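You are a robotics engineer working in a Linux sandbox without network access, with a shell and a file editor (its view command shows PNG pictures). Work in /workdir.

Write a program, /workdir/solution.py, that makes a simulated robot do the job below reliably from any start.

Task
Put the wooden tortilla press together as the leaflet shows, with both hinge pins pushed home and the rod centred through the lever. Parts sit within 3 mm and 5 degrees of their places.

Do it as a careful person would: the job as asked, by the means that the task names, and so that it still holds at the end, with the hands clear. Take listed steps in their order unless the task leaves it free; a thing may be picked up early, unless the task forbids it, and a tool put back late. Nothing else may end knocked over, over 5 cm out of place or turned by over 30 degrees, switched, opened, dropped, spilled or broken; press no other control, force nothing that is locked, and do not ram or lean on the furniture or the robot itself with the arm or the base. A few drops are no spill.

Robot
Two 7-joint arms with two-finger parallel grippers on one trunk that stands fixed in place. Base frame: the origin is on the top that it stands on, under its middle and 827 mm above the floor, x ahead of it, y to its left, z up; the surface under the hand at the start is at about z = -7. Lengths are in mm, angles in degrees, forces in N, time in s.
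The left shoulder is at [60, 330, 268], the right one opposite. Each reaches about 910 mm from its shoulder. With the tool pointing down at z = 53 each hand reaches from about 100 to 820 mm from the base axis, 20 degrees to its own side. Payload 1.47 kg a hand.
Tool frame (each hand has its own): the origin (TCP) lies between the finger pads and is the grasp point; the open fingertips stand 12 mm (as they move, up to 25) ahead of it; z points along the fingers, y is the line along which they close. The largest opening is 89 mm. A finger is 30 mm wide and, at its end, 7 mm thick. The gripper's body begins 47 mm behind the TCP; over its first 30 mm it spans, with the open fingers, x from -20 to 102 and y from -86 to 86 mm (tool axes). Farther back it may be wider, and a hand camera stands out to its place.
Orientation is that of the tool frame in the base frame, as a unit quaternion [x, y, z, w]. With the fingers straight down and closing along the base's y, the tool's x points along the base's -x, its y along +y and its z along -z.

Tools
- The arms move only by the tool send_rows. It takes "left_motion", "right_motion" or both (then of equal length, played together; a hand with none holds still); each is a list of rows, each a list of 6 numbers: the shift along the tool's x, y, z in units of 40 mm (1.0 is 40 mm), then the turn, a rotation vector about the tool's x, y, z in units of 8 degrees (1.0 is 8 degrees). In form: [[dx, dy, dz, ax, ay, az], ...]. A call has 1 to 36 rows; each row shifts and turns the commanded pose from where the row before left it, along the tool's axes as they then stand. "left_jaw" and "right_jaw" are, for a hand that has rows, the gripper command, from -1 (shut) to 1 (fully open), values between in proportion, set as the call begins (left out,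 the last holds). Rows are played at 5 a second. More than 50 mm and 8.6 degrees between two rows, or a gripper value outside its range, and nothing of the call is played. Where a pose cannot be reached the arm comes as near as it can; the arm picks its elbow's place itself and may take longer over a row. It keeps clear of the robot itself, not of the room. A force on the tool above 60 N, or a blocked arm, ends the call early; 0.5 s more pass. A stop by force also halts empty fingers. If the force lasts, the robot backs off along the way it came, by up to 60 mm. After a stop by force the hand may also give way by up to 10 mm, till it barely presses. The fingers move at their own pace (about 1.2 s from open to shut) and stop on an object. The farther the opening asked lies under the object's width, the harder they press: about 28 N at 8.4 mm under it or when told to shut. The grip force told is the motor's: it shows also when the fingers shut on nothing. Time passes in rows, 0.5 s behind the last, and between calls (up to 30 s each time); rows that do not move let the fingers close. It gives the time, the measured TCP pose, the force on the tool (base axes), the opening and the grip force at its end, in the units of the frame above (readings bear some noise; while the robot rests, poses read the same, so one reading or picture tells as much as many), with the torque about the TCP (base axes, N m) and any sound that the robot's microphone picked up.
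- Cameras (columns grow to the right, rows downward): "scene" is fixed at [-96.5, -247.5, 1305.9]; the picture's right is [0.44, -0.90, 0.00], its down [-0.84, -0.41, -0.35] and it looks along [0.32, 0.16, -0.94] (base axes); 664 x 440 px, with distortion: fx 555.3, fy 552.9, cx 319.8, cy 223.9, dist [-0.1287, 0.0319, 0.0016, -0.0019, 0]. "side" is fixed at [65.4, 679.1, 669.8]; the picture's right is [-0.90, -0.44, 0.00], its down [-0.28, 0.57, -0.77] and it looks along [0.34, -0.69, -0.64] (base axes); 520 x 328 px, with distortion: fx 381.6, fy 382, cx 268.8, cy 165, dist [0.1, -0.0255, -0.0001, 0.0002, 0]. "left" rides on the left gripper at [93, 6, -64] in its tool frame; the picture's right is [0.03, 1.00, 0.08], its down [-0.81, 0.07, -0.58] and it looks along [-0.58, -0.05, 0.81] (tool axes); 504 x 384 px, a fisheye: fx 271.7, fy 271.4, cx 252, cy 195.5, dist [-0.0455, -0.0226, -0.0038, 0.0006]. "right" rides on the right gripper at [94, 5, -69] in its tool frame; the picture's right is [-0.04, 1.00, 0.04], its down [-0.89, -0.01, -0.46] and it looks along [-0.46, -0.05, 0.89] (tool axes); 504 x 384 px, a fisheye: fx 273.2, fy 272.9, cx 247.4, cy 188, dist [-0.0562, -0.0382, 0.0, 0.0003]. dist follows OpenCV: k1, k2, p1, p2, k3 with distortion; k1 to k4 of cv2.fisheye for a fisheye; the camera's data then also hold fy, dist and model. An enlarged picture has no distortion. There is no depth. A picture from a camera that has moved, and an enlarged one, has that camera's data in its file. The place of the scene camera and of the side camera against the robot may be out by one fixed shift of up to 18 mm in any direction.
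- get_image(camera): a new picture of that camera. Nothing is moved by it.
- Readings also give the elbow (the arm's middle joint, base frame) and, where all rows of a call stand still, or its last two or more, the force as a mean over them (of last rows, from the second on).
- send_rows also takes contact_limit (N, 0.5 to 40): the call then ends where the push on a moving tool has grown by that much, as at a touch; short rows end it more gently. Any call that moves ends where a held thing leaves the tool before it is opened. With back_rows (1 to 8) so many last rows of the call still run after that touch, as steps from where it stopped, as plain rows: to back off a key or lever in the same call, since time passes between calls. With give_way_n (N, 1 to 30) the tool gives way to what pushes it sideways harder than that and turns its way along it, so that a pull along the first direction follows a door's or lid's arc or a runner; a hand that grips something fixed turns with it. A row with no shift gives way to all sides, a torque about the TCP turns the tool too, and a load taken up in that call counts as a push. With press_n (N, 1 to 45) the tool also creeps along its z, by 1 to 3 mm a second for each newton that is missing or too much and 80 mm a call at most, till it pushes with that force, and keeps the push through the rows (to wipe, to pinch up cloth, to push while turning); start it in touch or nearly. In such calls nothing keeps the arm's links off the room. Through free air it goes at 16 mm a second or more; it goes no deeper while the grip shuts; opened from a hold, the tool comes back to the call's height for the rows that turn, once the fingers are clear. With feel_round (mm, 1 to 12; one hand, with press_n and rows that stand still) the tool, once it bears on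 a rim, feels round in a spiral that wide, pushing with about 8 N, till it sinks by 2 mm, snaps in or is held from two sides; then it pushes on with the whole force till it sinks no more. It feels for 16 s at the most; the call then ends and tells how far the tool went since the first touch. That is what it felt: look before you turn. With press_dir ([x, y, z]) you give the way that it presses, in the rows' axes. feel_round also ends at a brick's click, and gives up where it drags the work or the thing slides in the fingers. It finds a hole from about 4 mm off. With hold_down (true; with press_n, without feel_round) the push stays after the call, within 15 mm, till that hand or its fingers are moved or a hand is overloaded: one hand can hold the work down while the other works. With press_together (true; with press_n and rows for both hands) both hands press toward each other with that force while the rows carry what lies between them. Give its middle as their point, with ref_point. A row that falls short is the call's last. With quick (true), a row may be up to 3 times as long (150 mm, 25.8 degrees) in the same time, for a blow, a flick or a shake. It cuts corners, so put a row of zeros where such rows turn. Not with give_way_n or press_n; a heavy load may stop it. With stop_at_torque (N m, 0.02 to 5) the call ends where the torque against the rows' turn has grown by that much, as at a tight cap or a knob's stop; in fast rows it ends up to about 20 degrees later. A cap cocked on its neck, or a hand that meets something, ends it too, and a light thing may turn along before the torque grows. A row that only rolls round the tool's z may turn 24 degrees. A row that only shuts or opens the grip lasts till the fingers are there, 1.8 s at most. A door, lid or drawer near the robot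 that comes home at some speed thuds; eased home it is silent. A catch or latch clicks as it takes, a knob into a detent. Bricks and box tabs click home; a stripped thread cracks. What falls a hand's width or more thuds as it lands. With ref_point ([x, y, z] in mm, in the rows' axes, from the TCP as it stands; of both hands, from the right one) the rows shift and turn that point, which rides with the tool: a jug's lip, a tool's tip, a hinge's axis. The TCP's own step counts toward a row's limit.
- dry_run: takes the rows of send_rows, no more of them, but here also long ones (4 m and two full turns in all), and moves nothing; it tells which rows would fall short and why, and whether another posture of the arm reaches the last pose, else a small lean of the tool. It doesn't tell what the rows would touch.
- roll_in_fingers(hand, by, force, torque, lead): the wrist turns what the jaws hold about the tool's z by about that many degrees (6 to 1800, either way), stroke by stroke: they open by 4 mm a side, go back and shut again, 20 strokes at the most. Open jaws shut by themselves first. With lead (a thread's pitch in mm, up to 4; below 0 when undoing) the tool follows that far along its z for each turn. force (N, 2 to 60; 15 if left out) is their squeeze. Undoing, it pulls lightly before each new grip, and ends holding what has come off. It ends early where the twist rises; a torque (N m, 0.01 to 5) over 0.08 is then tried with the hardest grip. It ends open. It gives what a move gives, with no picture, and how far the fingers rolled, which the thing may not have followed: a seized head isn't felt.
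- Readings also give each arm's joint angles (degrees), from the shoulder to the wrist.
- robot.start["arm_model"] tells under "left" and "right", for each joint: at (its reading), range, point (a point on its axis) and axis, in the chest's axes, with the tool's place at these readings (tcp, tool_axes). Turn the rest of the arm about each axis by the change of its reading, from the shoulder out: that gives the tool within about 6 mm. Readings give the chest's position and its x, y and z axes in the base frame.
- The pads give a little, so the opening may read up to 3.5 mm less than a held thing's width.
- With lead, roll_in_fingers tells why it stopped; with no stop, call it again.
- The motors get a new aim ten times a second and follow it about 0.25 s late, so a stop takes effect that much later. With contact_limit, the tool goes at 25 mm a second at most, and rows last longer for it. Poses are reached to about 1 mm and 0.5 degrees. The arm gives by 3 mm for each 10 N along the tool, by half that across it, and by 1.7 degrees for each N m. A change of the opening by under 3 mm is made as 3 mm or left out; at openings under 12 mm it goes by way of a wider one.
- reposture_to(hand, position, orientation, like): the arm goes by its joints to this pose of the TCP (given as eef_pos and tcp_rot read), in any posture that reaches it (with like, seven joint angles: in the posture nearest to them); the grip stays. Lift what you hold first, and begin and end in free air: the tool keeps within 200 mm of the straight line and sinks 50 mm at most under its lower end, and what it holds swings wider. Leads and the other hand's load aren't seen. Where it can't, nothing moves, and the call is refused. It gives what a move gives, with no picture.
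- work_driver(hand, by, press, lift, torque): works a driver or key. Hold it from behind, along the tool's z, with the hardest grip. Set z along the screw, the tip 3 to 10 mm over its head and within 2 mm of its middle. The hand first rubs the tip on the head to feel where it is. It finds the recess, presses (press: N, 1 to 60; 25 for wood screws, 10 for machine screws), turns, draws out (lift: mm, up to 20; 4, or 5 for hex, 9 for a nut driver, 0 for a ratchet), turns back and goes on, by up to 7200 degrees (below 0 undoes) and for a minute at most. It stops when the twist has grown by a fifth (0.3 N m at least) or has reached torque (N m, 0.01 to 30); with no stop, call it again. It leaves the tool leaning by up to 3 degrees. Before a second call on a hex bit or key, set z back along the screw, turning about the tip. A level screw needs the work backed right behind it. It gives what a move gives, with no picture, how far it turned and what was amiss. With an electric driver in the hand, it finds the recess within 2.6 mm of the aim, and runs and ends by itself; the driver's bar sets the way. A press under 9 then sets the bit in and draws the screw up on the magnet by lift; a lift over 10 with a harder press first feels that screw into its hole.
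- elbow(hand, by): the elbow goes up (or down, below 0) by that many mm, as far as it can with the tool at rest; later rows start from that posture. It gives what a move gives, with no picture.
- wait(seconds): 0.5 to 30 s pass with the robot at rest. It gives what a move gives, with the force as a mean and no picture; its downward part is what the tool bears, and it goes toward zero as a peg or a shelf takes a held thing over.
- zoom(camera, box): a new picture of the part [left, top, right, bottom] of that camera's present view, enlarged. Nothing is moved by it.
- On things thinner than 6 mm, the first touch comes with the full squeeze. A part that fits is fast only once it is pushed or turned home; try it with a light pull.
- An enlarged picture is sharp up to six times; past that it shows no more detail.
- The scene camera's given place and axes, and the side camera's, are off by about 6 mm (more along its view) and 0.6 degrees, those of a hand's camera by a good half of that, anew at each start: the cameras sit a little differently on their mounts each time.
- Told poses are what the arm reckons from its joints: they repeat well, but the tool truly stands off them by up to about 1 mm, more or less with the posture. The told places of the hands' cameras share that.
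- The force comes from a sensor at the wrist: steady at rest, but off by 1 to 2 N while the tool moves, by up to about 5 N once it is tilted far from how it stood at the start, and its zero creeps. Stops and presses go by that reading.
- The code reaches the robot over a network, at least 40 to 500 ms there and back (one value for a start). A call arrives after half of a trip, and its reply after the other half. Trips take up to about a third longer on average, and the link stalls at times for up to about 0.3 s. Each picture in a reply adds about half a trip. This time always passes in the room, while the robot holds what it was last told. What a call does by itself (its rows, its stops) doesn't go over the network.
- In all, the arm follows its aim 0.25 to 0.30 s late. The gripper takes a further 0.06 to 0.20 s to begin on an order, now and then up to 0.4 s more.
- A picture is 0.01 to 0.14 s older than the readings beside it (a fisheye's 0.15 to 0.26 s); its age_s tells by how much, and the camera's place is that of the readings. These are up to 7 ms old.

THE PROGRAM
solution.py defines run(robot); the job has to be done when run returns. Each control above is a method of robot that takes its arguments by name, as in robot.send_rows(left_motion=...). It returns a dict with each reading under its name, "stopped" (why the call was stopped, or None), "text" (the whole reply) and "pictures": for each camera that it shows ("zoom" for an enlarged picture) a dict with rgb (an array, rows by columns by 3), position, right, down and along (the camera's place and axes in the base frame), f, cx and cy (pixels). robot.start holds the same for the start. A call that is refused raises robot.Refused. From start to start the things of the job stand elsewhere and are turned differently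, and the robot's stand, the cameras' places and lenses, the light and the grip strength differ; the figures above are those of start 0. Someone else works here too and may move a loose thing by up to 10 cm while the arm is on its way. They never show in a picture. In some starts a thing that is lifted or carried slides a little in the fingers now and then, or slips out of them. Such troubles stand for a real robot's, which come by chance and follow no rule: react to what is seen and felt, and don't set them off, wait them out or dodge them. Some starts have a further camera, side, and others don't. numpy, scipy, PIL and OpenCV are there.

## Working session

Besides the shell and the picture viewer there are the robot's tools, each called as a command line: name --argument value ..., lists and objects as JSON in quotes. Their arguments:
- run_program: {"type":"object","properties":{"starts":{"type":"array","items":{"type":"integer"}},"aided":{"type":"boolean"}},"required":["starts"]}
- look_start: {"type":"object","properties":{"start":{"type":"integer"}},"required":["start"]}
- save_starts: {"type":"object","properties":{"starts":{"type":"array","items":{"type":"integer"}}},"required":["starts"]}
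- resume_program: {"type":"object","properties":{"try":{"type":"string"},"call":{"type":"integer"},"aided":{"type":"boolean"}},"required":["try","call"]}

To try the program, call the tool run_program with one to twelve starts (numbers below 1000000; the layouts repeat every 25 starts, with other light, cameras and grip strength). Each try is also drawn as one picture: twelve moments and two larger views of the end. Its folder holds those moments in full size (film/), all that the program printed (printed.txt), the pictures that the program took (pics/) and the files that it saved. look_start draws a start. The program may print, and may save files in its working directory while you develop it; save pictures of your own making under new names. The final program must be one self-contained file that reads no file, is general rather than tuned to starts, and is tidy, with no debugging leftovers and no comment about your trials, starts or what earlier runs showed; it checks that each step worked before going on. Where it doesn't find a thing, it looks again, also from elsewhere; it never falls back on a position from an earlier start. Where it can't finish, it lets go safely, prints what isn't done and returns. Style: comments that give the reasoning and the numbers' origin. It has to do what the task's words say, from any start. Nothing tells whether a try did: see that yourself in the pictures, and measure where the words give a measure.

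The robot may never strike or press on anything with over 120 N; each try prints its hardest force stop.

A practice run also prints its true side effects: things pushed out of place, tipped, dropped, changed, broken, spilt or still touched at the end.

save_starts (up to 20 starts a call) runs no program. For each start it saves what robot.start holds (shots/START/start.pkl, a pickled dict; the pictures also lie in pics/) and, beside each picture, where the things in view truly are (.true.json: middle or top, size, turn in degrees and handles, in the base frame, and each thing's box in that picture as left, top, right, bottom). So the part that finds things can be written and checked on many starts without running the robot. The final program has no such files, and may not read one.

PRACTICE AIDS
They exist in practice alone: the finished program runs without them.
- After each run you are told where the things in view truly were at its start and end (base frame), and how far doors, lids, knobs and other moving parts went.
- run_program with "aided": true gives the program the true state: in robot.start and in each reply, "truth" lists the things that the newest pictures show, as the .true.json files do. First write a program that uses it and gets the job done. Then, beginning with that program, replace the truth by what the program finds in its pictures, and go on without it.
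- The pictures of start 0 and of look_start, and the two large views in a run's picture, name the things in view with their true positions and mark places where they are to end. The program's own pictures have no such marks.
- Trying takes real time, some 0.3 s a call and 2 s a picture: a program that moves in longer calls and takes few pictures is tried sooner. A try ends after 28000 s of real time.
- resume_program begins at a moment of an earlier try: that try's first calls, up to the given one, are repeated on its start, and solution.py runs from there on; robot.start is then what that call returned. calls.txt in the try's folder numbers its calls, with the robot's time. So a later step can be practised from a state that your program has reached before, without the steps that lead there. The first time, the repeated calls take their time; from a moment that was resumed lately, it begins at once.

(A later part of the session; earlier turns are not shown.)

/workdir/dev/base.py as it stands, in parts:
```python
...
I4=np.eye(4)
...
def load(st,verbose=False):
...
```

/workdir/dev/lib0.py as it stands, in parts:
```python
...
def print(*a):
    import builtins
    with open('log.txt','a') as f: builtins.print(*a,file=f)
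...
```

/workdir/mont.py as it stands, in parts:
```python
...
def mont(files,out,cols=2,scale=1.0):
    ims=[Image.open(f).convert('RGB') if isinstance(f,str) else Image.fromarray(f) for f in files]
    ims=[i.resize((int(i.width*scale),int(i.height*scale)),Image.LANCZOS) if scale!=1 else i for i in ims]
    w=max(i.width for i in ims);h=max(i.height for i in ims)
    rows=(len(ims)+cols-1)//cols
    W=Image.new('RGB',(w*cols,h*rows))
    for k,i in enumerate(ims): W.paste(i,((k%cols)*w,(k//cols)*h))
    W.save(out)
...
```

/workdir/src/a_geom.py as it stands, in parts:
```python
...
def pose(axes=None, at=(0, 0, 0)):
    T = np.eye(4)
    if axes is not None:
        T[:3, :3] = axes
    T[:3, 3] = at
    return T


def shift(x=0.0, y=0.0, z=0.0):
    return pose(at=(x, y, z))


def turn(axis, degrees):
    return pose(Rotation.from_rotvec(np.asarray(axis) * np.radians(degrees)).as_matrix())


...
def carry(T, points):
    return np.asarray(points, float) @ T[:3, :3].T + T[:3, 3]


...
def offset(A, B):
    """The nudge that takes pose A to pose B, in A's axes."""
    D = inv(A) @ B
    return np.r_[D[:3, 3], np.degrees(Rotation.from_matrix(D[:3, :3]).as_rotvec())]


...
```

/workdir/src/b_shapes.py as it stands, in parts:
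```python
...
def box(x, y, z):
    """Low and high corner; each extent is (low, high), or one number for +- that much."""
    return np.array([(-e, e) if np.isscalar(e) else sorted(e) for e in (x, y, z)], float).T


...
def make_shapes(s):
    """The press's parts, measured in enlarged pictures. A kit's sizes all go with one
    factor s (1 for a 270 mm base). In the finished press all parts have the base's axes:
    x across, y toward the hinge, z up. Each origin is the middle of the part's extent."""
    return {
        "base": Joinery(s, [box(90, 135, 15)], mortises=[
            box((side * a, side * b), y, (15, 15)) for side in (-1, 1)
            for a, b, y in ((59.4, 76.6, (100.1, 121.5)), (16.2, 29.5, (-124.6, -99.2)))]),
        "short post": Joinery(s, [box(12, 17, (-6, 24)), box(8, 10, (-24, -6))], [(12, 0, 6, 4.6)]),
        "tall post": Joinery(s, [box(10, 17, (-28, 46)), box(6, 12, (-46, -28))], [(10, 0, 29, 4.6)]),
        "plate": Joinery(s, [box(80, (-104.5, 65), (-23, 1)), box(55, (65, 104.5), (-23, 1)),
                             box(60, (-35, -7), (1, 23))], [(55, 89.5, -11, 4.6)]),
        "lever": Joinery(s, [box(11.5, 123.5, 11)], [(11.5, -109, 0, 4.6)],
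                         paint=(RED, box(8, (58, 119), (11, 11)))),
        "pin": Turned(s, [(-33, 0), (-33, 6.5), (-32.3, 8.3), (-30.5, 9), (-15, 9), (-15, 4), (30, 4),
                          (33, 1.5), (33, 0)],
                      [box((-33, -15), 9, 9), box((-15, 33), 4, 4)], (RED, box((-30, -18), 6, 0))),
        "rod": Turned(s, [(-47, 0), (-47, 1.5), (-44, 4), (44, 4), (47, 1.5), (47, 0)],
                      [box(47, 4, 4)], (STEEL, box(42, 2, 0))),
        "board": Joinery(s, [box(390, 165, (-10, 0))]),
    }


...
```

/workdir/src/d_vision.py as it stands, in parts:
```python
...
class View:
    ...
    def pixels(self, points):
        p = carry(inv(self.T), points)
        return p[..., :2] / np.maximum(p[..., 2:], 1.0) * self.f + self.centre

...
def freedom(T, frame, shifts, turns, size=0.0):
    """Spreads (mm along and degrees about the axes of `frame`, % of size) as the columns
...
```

```bash
cd /workdir && cat dev/base.py dev/collect.py dev/dims.py; ls runs runs/010_start0 shots shots/0
```

```text
import pickle,sys,json,glob,time,os
os.environ['OMP_NUM_THREADS']='1';os.environ['OPENBLAS_NUM_THREADS']='1'
sys.path.insert(0,'/workdir');from mont import mont
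for f in sorted(glob.glob('/workdir/src/[a-y]_*.py')): exec(compile(open(f).read(),f,'exec'))
np.set_printoptions(suppress=True,linewidth=170,precision=2)
I4=np.eye(4)
def readT(r,h): return pose(Rotation.from_quat(r[h+'_tcp_rot']).as_matrix(),r[h+'_eef_pos'])
KIND={'press base':'base','short hinge post':'short post','tall lever post':'tall post','hinge pin':'pin','pressing plate':'plate','press lever':'lever','lever rod':'rod','tortilla press board':'board','tortilla press leaflet':'leaflet'}
def load(st,verbose=False):
    D=pickle.load(open(f'/workdir/runs/010_start{st}/data.pkl','rb'));d=D['data'];out=[]
    for h in HANDS:
        E=[e for e in d if e['h']==h]
        Ms=[inv(readT(e['read'],h))@camera_pose(e['pic']) for e in E]
        M0=Ms[0]@nudge(np.mean([offset(Ms[0],M) for M in Ms],0))
        F=[View(e['pic'],I4,M0,88.7) for e in E if e['tag']=='finger']
        T,sc,_=fit(open_finger_outline(88.7),I4,F,freedom(I4,M0,[2.5,2.5,5],[.3,.3,.3]),tolerance=.25)
        T,sc,_=fit(open_finger_outline(88.7),T,F,freedom(I4,M0,[.5,.5,1],[1,1,1]),tolerance=.2,search=False)
        M=inv(T)@M0
        if verbose: print(st,h,offset(M0,M),round(sc,2))
        for e in E:
            v=View(e['pic'],camera_pose(e['pic'])@inv(M0),M,88.7);v.tag=e['tag'];v.h=h;out.append(v)
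    truth=json.load(open(f'/workdir/shots/{st}/pics/000_scene.true.json'))['things']
    return out,truth
def overlay(v,things,others=(),k=1):
    im=cv2.resize((255*(v.rgb/255.)**0.75).astype('u1'),None,fx=k,fy=k,interpolation=cv2.INTER_CUBIC)
    for t in things:
        L=carry(t.T,t.shape.outline(carry(inv(t.T),v.T[:3,3]))[:,:3]);L=L[v.shows(L,[o for o in others if o is not t],not isinstance(t.shape,Lines))]
        for u in np.round((v.pixels(L)+.5)*k-.5).astype(int): im[u[1],u[0]]=(0,255,0)
    return im
import pickle,time
def log(*a):
    with open('log.txt','a') as f: print(*a,file=f)
DOWN=pose(np.diag([-1.,1,-1]))
def cam_T(c): return pose(Rotation.from_matrix(np.stack([c['right'],c['down'],c['along']],1)).as_matrix(),c['position'])
class H:
    def __init__(s,robot,h,data):
        S=robot.start;s.r=robot;s.h=h;s.data=data;s.last=S;s.sg=1 if h=='left' else -1
        s.arm=Arm(S['arm_model'][h],pose(np.array(S['chest axes']).T,S['chest position']))
        c=S['pictures'][h];s.M=inv(s.T)@cam_T(c);s.K=np.array([[c['f'],0,c['cx']],[0,c['fy'],c['cy']],[0,0,1]]);s.dist=c['dist']
    @property
    def T(s): return pose(Rotation.from_quat(s.last[s.h+'_tcp_rot']).as_matrix(),s.last[s.h+'_eef_pos'])
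    @property
    def q(s): return np.array(s.last[s.h+'_joint angles'])
    def go(s,T,legs=1):
        q,c=s.arm.solve([T],s.q);q0=s.q;t=time.time()
        if q is None: log('no ik',T[:3,3]);return False
        for k in range(1,legs+1):
            qq=q0+(q-q0)*k/legs;G=T if k==legs else s.arm.forward(qq)[0][0]
            try: s.last=s.r.reposture_to(hand=s.h,position=G[:3,3].tolist(),orientation=Rotation.from_matrix(G[:3,:3]).as_quat().tolist(),like=qq.tolist())
            except s.r.Refused as e: log('refused',e,G[:3,3],qq);return False
        e0=offset(T,s.T)
        s.last=s.r.wait(seconds=.5)
        log(s.h,T[:3,3].round(),e0.round(2),offset(T,s.T).round(2),'dq',(s.q-q).round(),'travel',abs(q-q0).max().round(),s.last['time_s'],round(time.time()-t,1))
        return True
    def zoom(s,tag,P,half):
        p=carry(inv(s.T@s.M),P);c=p[:2]/p[2]
        u=cv2.fisheye.distortPoints(np.array([[c-[half,0],c+[half,0]]]),s.K,s.dist)[0]
        box=np.clip([u[0,0],u[:,1].min()-4,u[1,0],u[:,1].max()+4],0,[504,376,504,384]).tolist()
        z=s.r.zoom(camera=s.h,box=box)['pictures']['zoom']
        s.data.append(dict(tag=tag,h=s.h,pic=z,read={k:v for k,v in s.last.items() if k not in('pictures','truth','arm_model')}))
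def run(robot):
    data=[];hs={h:H(robot,h,data) for h in HANDS}
    ray=turn(Y,-18)[:3,2]
    park=lambda a:shift(100,a.sg*800,250)@turn(Z,a.sg*180)@DOWN
    try:
        hs['right'].go(park(hs['right']),2)
        for h in HANDS:
            a=hs[h];first=True
            rows=[(540,-12,[75,220,360]),(375,0,[360,220,75]),(210,8,[75,220,360])]
            if h=='right': rows=[(x,l,y[::-1]) for x,l,y in rows]
            for x,lean,ys in rows:
                for y in ys:
                    R=turn(Y,lean)@turn(X,-a.sg*8)@turn(Z,a.sg*90)@DOWN;tgt=np.array([x,a.sg*y,0.])
                    T=pose(R[:3,:3],tgt-R[:3,:3]@(ray*400+a.M[:3,3]))
                    if a.go(T,2 if first else 1): a.zoom('survey',tgt,.56)
                    first=False
                    if x==375 and y==220:
                        for s in(-1,1): a.zoom('finger',carry(a.T,[0,s*47,0]),.3)
            if round(robot.start['left_eef_pos'][2]) in(306,286,276):
                seen=set()
                for t in robot.start['truth']:
                    c=np.array(t['centre']);key=(t['name'],t['tilt']==90)
                    if 'tortilla' in t['name'] or key in seen or c[0]>500 or (c[1]>-100)!=(h=='left'): continue
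                    seen.add(key)
                    for yaw in(80,170,260,340):
                        R=turn(Z,a.sg*yaw)@turn(Y,-22)@DOWN
                        T=pose(R[:3,:3],c-R[:3,:3]@(ray*330+a.M[:3,3]))
                        if (T@a.M)[0,3]<620 and T[0,3]>130 and a.go(T): a.zoom(t,c,max(max(t['size'])*.55+10,50)/330)
            if h=='left': a.go(park(a),2)
    finally: pickle.dump(dict(data=data,start=robot.start),open('data.pkl','wb'))
exec(open('dev/base.py').read())
ims=[];DATA={}
for st in(0,1,9):
    V,tr=load(st,True);s=[t for t in tr if 'board' in t['name']][0]['size'][0]/780
    SH=make_shapes(s);seen=[]
    for v in V:
        t=v.tag
        if not isinstance(t,dict) or t in seen or t['tilt']==90: continue
        seen.append(t);k=KIND[t['name']];W=[w for w in V if w.tag==t]
        best=None
        for fl in(0,180):
            T0=pose(at=t['centre'])@turn(Z,t['yaw']+fl)@turn(Y,6 if k=='pin' else 0)
            r=fit(SH[k],T0,W,freedom(T0,I4,[1.5,1.5,1],[3,3,2] if k=='pin' else [.2,.2,1]))
            if best is None or r[1]>best[1]+.02: best=r+(fl,offset(T0,r[0]))
        print(st,k,len(W),round(best[1],2),best[3],best[4])
        for w in W:
            e=Evidence(SH[k],best[0],[w],3,most=900)
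            col=(e.edges*np.exp(-.5*(e.across/1.2)**2)).argmax(1)
            DATA.setdefault(k,[]).append((e.points/s,e.normals,e.across[col]/s,e.edges[np.arange(len(col)),col]))
        if st==0 and k!='base': ims.append(overlay(W[0],[Thing(k,SH[k],best[0])],k=1.3))
mont(ims,'v/a.png',3)
N=make_shapes(1)
for k,D in DATA.items():
    if k in('pin','rod'): continue
    P,n,d,w=(np.concatenate(a) for a in zip(*D));vid=np.concatenate([[i]*len(a[0]) for i,a in enumerate(D)])
    cols=[];names=[]
    B=N[k].boxes;vals=[np.unique(np.round(np.r_[B[:,:,a].ravel(),([59.4,76.6,16.2,29.5],[100.1,121.5,-124.6,-99.2],[])[a] if k=='base' else []],2)) for a in range(3)]
    on=np.stack([np.isclose((abs(P[:,a]) if a==0 else P[:,a])[:,None],vals[a],atol=1e-3).any(1) for a in range(3)],1)
    bore=on.sum(1)<2
    for a in range(3):
        sym=a==0 or (a==1 and 'post' in k)
        for v in vals[a]:
            if sym and v<0: continue
            m=np.isclose(abs(P[:,a]) if sym else P[:,a],v,atol=1e-3)&~bore
            cols.append(m*n[:,a]*(np.sign(P[:,a]) if sym else 1));names.append('xyz'[a]+str(v))
    if bore.sum()>9:
        c=(P[bore,1:].max(0)+P[bore,1:].min(0))/2
        cols+=[bore*n[:,1],bore*n[:,2],bore*(unit(P[:,1:]-c)*n[:,1:]).sum(1)];names+=['by','bz','br']
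    J=np.stack(cols,1);m=J.shape[1]
    J=np.c_[J,np.hstack([np.c_[n,np.radians(np.cross(P,n))*.2]*(vid==i)[:,None] for i in range(len(D))])]
    x=np.zeros(J.shape[1])
    for sg in(2,1,1,.5,.5,.3,.3,.3):
        ww=w/(1+((d-J@x)/sg)**2)**2
        x=np.linalg.solve((J.T*ww)@J+np.eye(len(x))*.5,(J.T*ww)@d)
    print(k,' '.join(f'{a}:{b:+.2f}' for a,b in zip(names,x)),'med',np.median(abs(d-J@x)).round(2))
runs:
002_start4
003_start4
004_start4
005_start3
005_start4
005_start9
006_start0
006_start3
006_start4
006_start9
007_start0
007_start3
007_start4
009_start9
010_start0
010_start1
010_start10
010_start11
010_start2
010_start3
010_start4
010_start5
010_start6
010_start7
010_start8
010_start9

runs/010_start0:
calls.txt
data.pkl
film
film.png
log.txt
pics
printed.txt
solution.py

shots:
0
1
10
11
2
25
28
29
3
34
4
5
6
7
8
9

shots/0:
pics
start.pkl
```

View /workdir/start0/pics/000_scene.png

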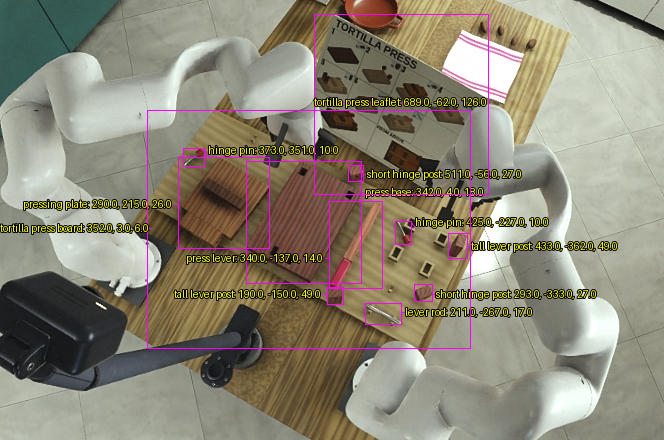

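```bash
cd /workdir && cat mont.py; python - <<'E'
import json
for st in range(12):
    tr=json.load(open(f'shots/{st}/pics/000_scene.true.json'))['things']
    print(st,' | '.join(f"{t['name'].split()[0][:3]}{t['name'].split()[-1][:3]} {t['centre'][0]},{t['centre'][1]},{t['centre'][2]} y{t['yaw']} t{t['tilt']}" for t in tr))
E
cat > dev/v_survey.py <<'E'
exec(open('dev/base.py').read())
V,tr=load(int(sys.argv[1]))
mont([v.rgb for v in V if v.tag=='survey'],'v/a.png',6,0.62)
E
python dev/v_survey.py 0
```

```text
import sys
from PIL import Image
def mont(files,out,cols=2,scale=1.0):
    ims=[Image.open(f).convert('RGB') if isinstance(f,str) else Image.fromarray(f) for f in files]
    ims=[i.resize((int(i.width*scale),int(i.height*scale)),Image.LANCZOS) if scale!=1 else i for i in ims]
    w=max(i.width for i in ims);h=max(i.height for i in ims)
    rows=(len(ims)+cols-1)//cols
    W=Image.new('RGB',(w*cols,h*rows))
    for k,i in enumerate(ims): W.paste(i,((k%cols)*w,(k//cols)*h))
    W.save(out)
if __name__=='__main__':
    mont(sys.argv[4:],sys.argv[1],int(sys.argv[2]),float(sys.argv[3]))
0 prebas 342.0,4.0,18.0 y-93.0 t0 | shopos 293.0,-333.0,27.0 y-133.0 t0 | talpos 190.0,-150.0,49.0 y-149.0 t0 | hinpin 373.0,351.0,10.0 y-23.0 t11 | shopos 511.0,-56.0,27.0 y40.0 t0 | talpos 433.0,-362.0,49.0 y95.0 t0 | hinpin 425.0,-227.0,10.0 y-131.0 t11 | prepla 290.0,215.0,26.0 y83.0 t0 | prelev 340.0,-137.0,14.0 y88.0 t0 | levrod 211.0,-267.0,17.0 y87.0 t15 | torboa 352.0,3.0,6.0 y-93.0 t0 | torlea 689.0,-62.0,126.0 y-98.0 t0
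1 prebas 293.0,37.0,19.0 y-175.0 t0 | shopos 207.0,-147.0,28.0 y9.0 t0 | talpos 351.0,-326.0,49.0 y87.0 t0 | hinpin 484.0,278.0,11.0 y-29.0 t11 | shopos 505.0,-247.0,28.0 y-179.0 t0 | talpos 488.0,-338.0,49.0 y-70.0 t0 | hinpin 290.0,-186.0,11.0 y-120.0 t11 | prepla 279.0,311.0,27.0 y73.0 t0 | prelev 352.0,-123.0,15.0 y94.0 t0 | levrod 232.0,-250.0,18.0 y-88.0 t15 | torlea 673.0,122.0,127.0 y-91.0 t0 | torboa 347.0,29.0,6.0 y-88.0 t0
2 prebas 353.0,132.0,19.0 y99.0 t0 | shopos 426.0,-49.0,27.0 y-31.0 t0 | talpos 358.0,-342.0,48.0 y-56.0 t0 | hinpin 469.0,345.0,8.0 y-173.0 t22 | shopos 370.0,-224.0,27.0 y92.0 t0 | talpos 444.0,-249.0,48.0 y-39.0 t0 | hinpin 287.0,-334.0,11.0 y-129.0 t11 | prepla 302.0,346.0,26.0 y-179.0 t0 | prelev 298.0,-88.0,15.0 y-39.0 t0 | levrod 236.0,-250.0,18.0 y-84.0 t15 | torlea 649.0,68.0,128.0 y-87.0 t0 | torboa 332.0,26.0,7.0 y-84.0 t0
3 prebas 369.0,65.0,20.0 y-82.0 t0 | shopos 289.0,-325.0,28.0 y-163.0 t0 | talpos 350.0,-277.0,50.0 y-170.0 t0 | hinpin 434.0,351.0,12.0 y-90.0 t11 | shopos 522.0,-304.0,28.0 y20.0 t0 | talpos 602.0,-270.0,12.0 y-140.0 t90 | hinpin 466.0,-229.0,12.0 y138.0 t11 | prepla 235.0,284.0,27.0 y95.0 t0 | prelev 395.0,-95.0,16.0 y105.0 t0 | levrod 244.0,-250.0,18.0 y-84.0 t15 | torlea 691.0,-37.0,128.0 y-86.0 t0 | torboa 341.0,35.0,7.0 y-84.0 t0
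4 prebas 364.0,5.0,22.0 y-95.0 t0 | shopos 449.0,-196.0,30.0 y-54.0 t0 | talpos 545.0,23.0,42.0 y-114.0 t0 | hinpin 611.0,249.0,5.0 y-63.0 t131 | shopos 293.0,-211.0,30.0 y-88.0 t0 | talpos 141.0,-131.0,8.0 y148.0 t90 | hinpin 423.0,-366.0,12.0 y-56.0 t11 | prepla 349.0,267.0,29.0 y68.0 t0 | prelev 502.0,-293.0,18.0 y-7.0 t0 | levrod 230.0,-247.0,21.0 y85.0 t15 | torboa 374.0,4.0,10.0 y-95.0 t0 | torlea 682.0,-135.0,131.0 y-96.0 t0
5 prebas 372.0,31.0,20.0 y-90.0 t0 | shopos 492.0,-347.0,29.0 y-146.0 t0 | talpos 525.0,-279.0,51.0 y70.0 t0 | hinpin 467.0,364.0,12.0 y177.0 t11 | shopos 231.0,-158.0,29.0 y-171.0 t0 | talpos 212.0,-300.0,41.0 y-162.0 t0 | hinpin 371.0,-252.0,12.0 y124.0 t11 | prepla 285.0,282.0,28.0 y8.0 t0 | prelev 405.0,-131.0,16.0 y109.0 t0 | levrod 257.0,-267.0,19.0 y-88.0 t15 | torboa 375.0,12.0,8.0 y-88.0 t0 | torlea 719.0,67.0,128.0 y-81.0 t0
6 prebas 346.0,-65.0,14.0 y-98.0 t0 | shopos 521.0,-417.0,13.0 y-138.0 t0 | talpos 193.0,-264.0,33.0 y85.0 t0 | hinpin 563.0,271.0,5.0 y-158.0 t14 | shopos 522.0,-144.0,22.0 y-1.0 t0 | talpos 439.0,-267.0,42.0 y80.0 t0 | hinpin 416.0,-333.0,6.0 y151.0 t11 | prepla 343.0,210.0,21.0 y12.0 t0 | prelev 379.0,-205.0,10.0 y86.0 t0 | levrod 241.0,-299.0,12.0 y84.0 t15 | torboa 386.0,-52.0,2.0 y-96.0 t0 | torlea 738.0,3.0,123.0 y-106.0 t0
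7 prebas 335.0,-31.0,19.0 y-95.0 t0 | shopos 492.0,-119.0,28.0 y0.0 t0 | talpos 495.0,-45.0,49.0 y-171.0 t0 | hinpin 441.0,95.0,11.0 y117.0 t11 | shopos 493.0,-197.0,28.0 y174.0 t0 | talpos 390.0,-359.0,49.0 y-103.0 t0 | hinpin 250.0,-250.0,11.0 y106.0 t11 | prepla 290.0,158.0,27.0 y-99.0 t0 | prelev 342.0,-182.0,15.0 y78.0 t0 | levrod 194.0,-298.0,18.0 y-95.0 t15 | torboa 345.0,-32.0,6.0 y-95.0 t0 | torlea 702.0,-104.0,126.0 y-106.0 t0
8 prebas 398.0,57.0,23.0 y104.0 t0 | shopos 249.0,-346.0,32.0 y78.0 t0 | talpos 569.0,-164.0,9.0 y164.0 t90 | hinpin 497.0,226.0,13.0 y-151.0 t17 | shopos 406.0,-347.0,32.0 y-143.0 t0 | talpos 421.0,-233.0,52.0 y-132.0 t0 | hinpin 462.0,-123.0,16.0 y-3.0 t11 | prepla 337.0,249.0,31.0 y87.0 t0 | prelev 290.0,-122.0,19.0 y59.0 t0 | levrod 254.0,-260.0,22.0 y94.0 t15 | torboa 357.0,11.0,11.0 y-86.0 t0 | torlea 690.0,66.0,132.0 y-82.0 t0
9 prebas 267.0,33.0,14.0 y7.0 t0 | shopos 598.0,-153.0,2.0 y-179.0 t90 | talpos 154.0,-186.0,0.0 y127.0 t90 | hinpin 498.0,185.0,6.0 y-165.0 t7 | shopos 592.0,-20.0,2.0 y-79.0 t90 | talpos 453.0,-161.0,43.0 y168.0 t0 | hinpin 445.0,-362.0,-3.0 y-171.0 t117 | prepla 329.0,278.0,22.0 y97.0 t0 | prelev 390.0,-127.0,10.0 y108.0 t0 | levrod 270.0,-245.0,13.0 y94.0 t15 | torboa 373.0,29.0,2.0 y-86.0 t0 | torlea 718.0,-74.0,123.0 y-90.0 t0
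10 prebas 340.0,3.0,23.0 y-96.0 t0 | shopos 353.0,-299.0,32.0 y140.0 t0 | talpos 201.0,-200.0,54.0 y-137.0 t0 | hinpin 461.0,334.0,15.0 y-149.0 t6 | shopos 501.0,-380.0,32.0 y-112.0 t0 | talpos 435.0,-338.0,54.0 y-35.0 t0 | hinpin 509.0,-153.0,15.0 y-93.0 t6 | prepla 301.0,225.0,31.0 y-6.0 t0 | prelev 352.0,-149.0,19.0 y90.0 t0 | levrod 233.0,-299.0,22.0 y92.0 t15 | torboa 349.0,-16.0,11.0 y-88.0 t0 | torlea 713.0,22.0,131.0 y-85.0 t0
11 prebas 331.0,29.0,13.0 y-88.0 t0 | shopos 265.0,-251.0,22.0 y47.0 t0 | talpos 416.0,-315.0,42.0 y-117.0 t0 | hinpin 468.0,175.0,4.0 y-136.0 t20 | shopos 505.0,-28.0,12.0 y114.0 t0 | talpos 326.0,-262.0,42.0 y-127.0 t0 | hinpin 177.0,-331.0,-3.0 y62.0 t11 | prepla 230.0,263.0,21.0 y11.0 t0 | prelev 355.0,-101.0,10.0 y99.0 t0 | levrod 230.0,-245.0,12.0 y-86.0 t15 | torboa 329.0,23.0,2.0 y-86.0 t0 | torlea 688.0,-17.0,123.0 y-74.0 t0
```

View /workdir/v/a.png

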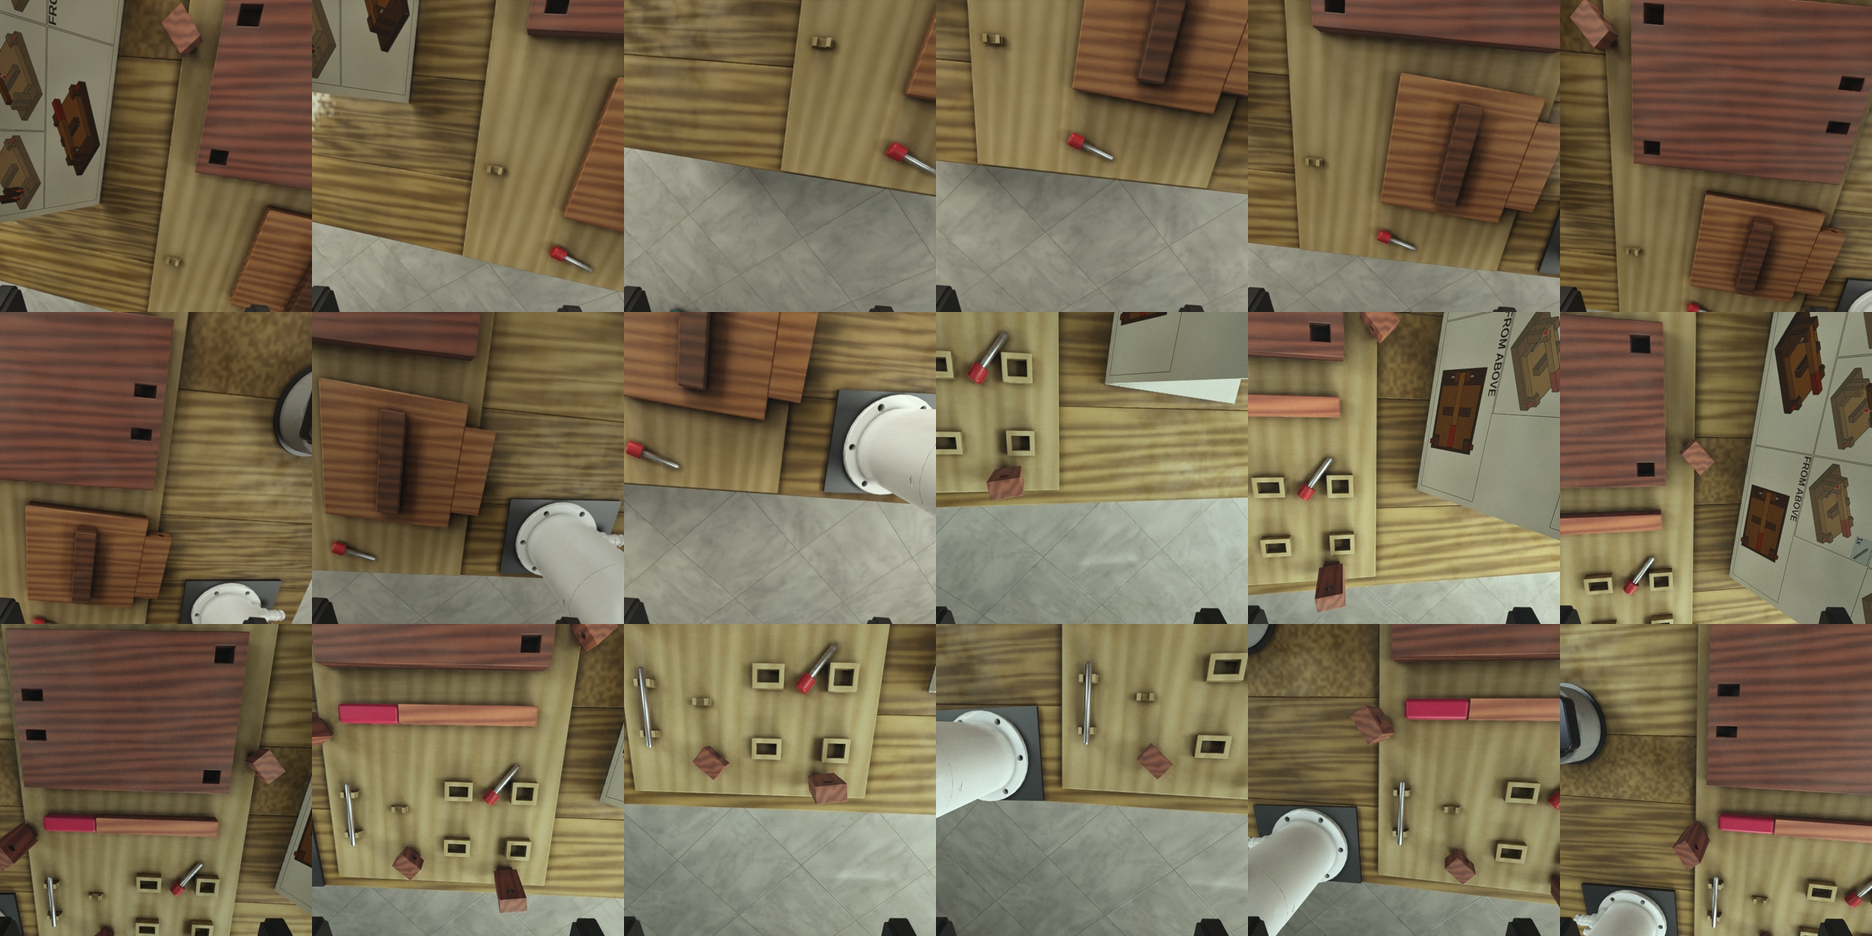

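```bash
cd /workdir && ls v runs/002_start4/pics runs/003_start4/pics runs/004_start4/pics | head -80
```

```text
runs/002_start4/pics:
000_left.json
000_left.png
000_right.json
000_right.png
000_scene.json
000_scene.png
000_side.json
000_side.png
001_zoom.json
001_zoom.png
002_zoom.json
002_zoom.png
003_zoom.json
003_zoom.png
004_zoom.json
004_zoom.png
005_zoom.json
005_zoom.png

runs/003_start4/pics:
000_left.json
000_left.png
000_right.json
000_right.png
000_scene.json
000_scene.png
000_side.json
000_side.png

runs/004_start4/pics:
000_left.json
000_left.png
000_right.json
000_right.png
000_scene.json
000_scene.png
000_side.json
000_side.png
003_scene.json
003_scene.png
004_zoom.json
004_zoom.png
005_zoom.json
005_zoom.png
006_zoom.json
006_zoom.png
007_zoom.json
007_zoom.png
008_zoom.json
008_zoom.png
009_zoom.json
009_zoom.png
010_zoom.json
010_zoom.png
011_zoom.json
011_zoom.png
012_zoom.json
012_zoom.png
013_zoom.json
013_zoom.png

v:
a.png
b.png
h3.png
h4.png
h9.png
```

```bash
cd /workdir && python mont.py v/a.png 2 1.3 runs/002_start4/pics/00[1-5]_zoom.png
```

```text
(no output)
```

View /workdir/v/a.png

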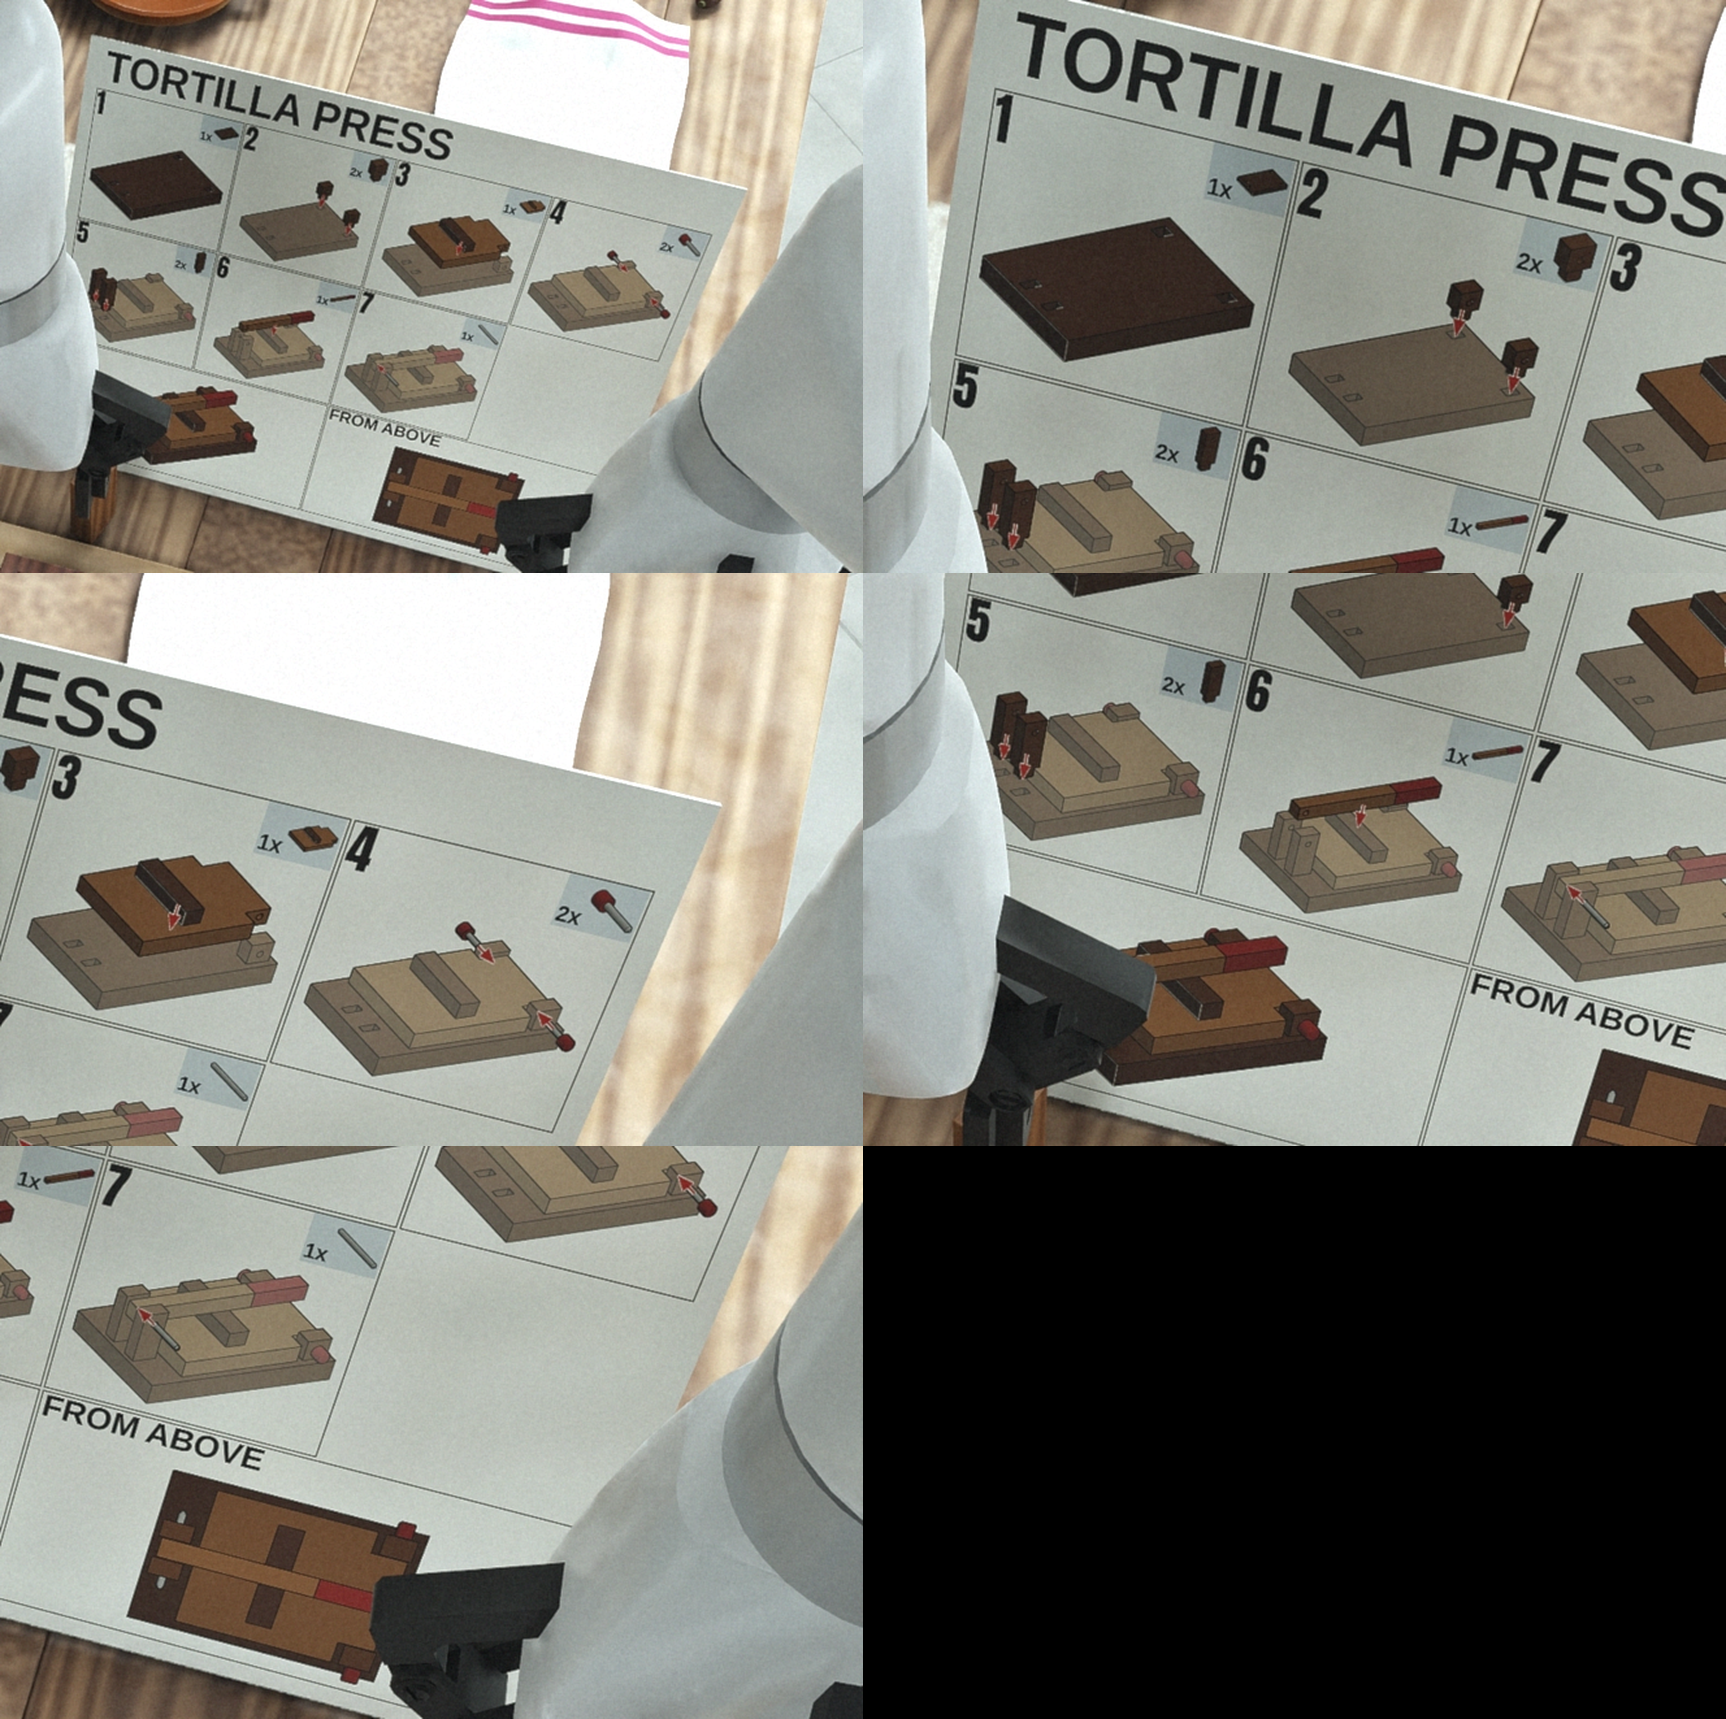

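```bash
cd /workdir && python - <<'E'
import re
s=open('src/b_shapes.py').read()
s=s.replace("((59.4, 76.6, (100.1, 121.5)), (16.2, 29.5, (-124.6, -99.2)))","((59.6, 76.4, (100.1, 120.9)), (16.3, 29.2, (-124.5, -99.4)))")
s=s.replace("[box(12, 17, (-6, 24)), box(8, 10, (-24, -6))], [(12, 0, 6, 4.6)]","[box(12, 17, (-6, 24)), box(8, 10, (-24, -6))], [(12, 0, 7.3, 4.6)]")
s=s.replace("[(10, 0, 29, 4.6)]","[(10, 0, 29.4, 4.6)]")
s=s.replace("[(55, 89.5, -11, 4.6)]","[(55, 89.6, -9.7, 4.6)]").replace("box(60, (-35, -7), (1, 23))","box(60, (-34.5, -6.5), (1, 23))")
s=s.replace("[(11.5, -109, 0, 4.6)]","[(11.5, -110, 0, 4.6)]")
open('src/b_shapes.py','w').write(s)
E
cat > dev/fixt.py <<'E'
exec(open('dev/base.py').read())
ims=[]
for st in(0,3,8):
    V,tr=load(st);V=[v for v in V if v.tag=='survey']
    b=[t for t in tr if 'board' in t['name']][0];s=b['size'][0]/780;SH=make_shapes(s)
    ba=tr[0];T0=pose(at=ba['centre'])@turn(Z,ba['yaw']);Tb,sc,k=fit(SH['base'],T0,V,freedom(T0,I4,[1,1,1],[0,0,1],.5))
    z=Tb[2,3]-15*s
    T0=shift(*b['centre'][:2],z)@turn(Z,b['yaw'])
    T,sc2,k2=fit(SH['board'],T0,V,freedom(T0,I4,[1,1,.3],[0,0,.5],.3));print(st,b['size'],s,sc,k,sc2,k2,offset(T0,T),z)
    for hz,(x0,x1,y0,y1) in((15,(200,400,-170,170)),(9,(200,400,-170,170)),(9,(-400,-200,-170,170))):
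        gx,gy=np.meshgrid(np.arange(x0,x1,1.),np.arange(y1,y0,-1.));P=carry(T,np.stack([gx,gy,0*gx+hz],-1)*s)
        acc=np.zeros(gx.shape+(3,));n=np.zeros(gx.shape)
        for v in V:
            uv=v.pixels(P).astype('f4');m=(uv>3).all(-1)&(uv<500).all(-1)
            acc+=cv2.remap(v.rgb,uv,None,cv2.INTER_LINEAR)*m[...,None];n+=m
        im=cv2.resize((acc/np.maximum(n,1)[...,None]).astype('u1'),None,fx=2,fy=2,interpolation=cv2.INTER_CUBIC)
        for x in range(x0,x1,20):
            for y in range(-160,170,20): cv2.circle(im,((x-x0)*2,(y1-y)*2),2 if x%100==0 and y%100==0 else 1,(0,0,255),-1)
        if (st,hz) not in((3,15),(8,15)) and (st,x0)!=(8,-400) and (st,x0)!=(3,200): ims.append(im)
mont(ims,'v/a.png',5)
E
python dev/fixt.py
```

```text
0 [772.0, 327.0, 25.0] 0.9897435897435898 0.8344500064849854 0.9989814873892889 0.7387661933898926 0.9987277361216357 [ 0.63 -0.04 -0.24  0.    0.    0.14] 3.0634938010306882
3 [762.0, 322.0, 24.0] 0.9769230769230769 0.6023271679878235 0.9968393043034296 0.33536496758461 0.9977505198363027 [-0.72 -0.5  -0.04  0.    0.   -0.25] 4.509305650880176
8 [734.0, 310.0, 24.0] 0.941025641025641 0.600512683391571 0.9988738991692733 0.46312791109085083 0.9985309581979428 [ 0.01 -0.3  -0.2   0.    0.   -0.34] 9.119057132842299
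```

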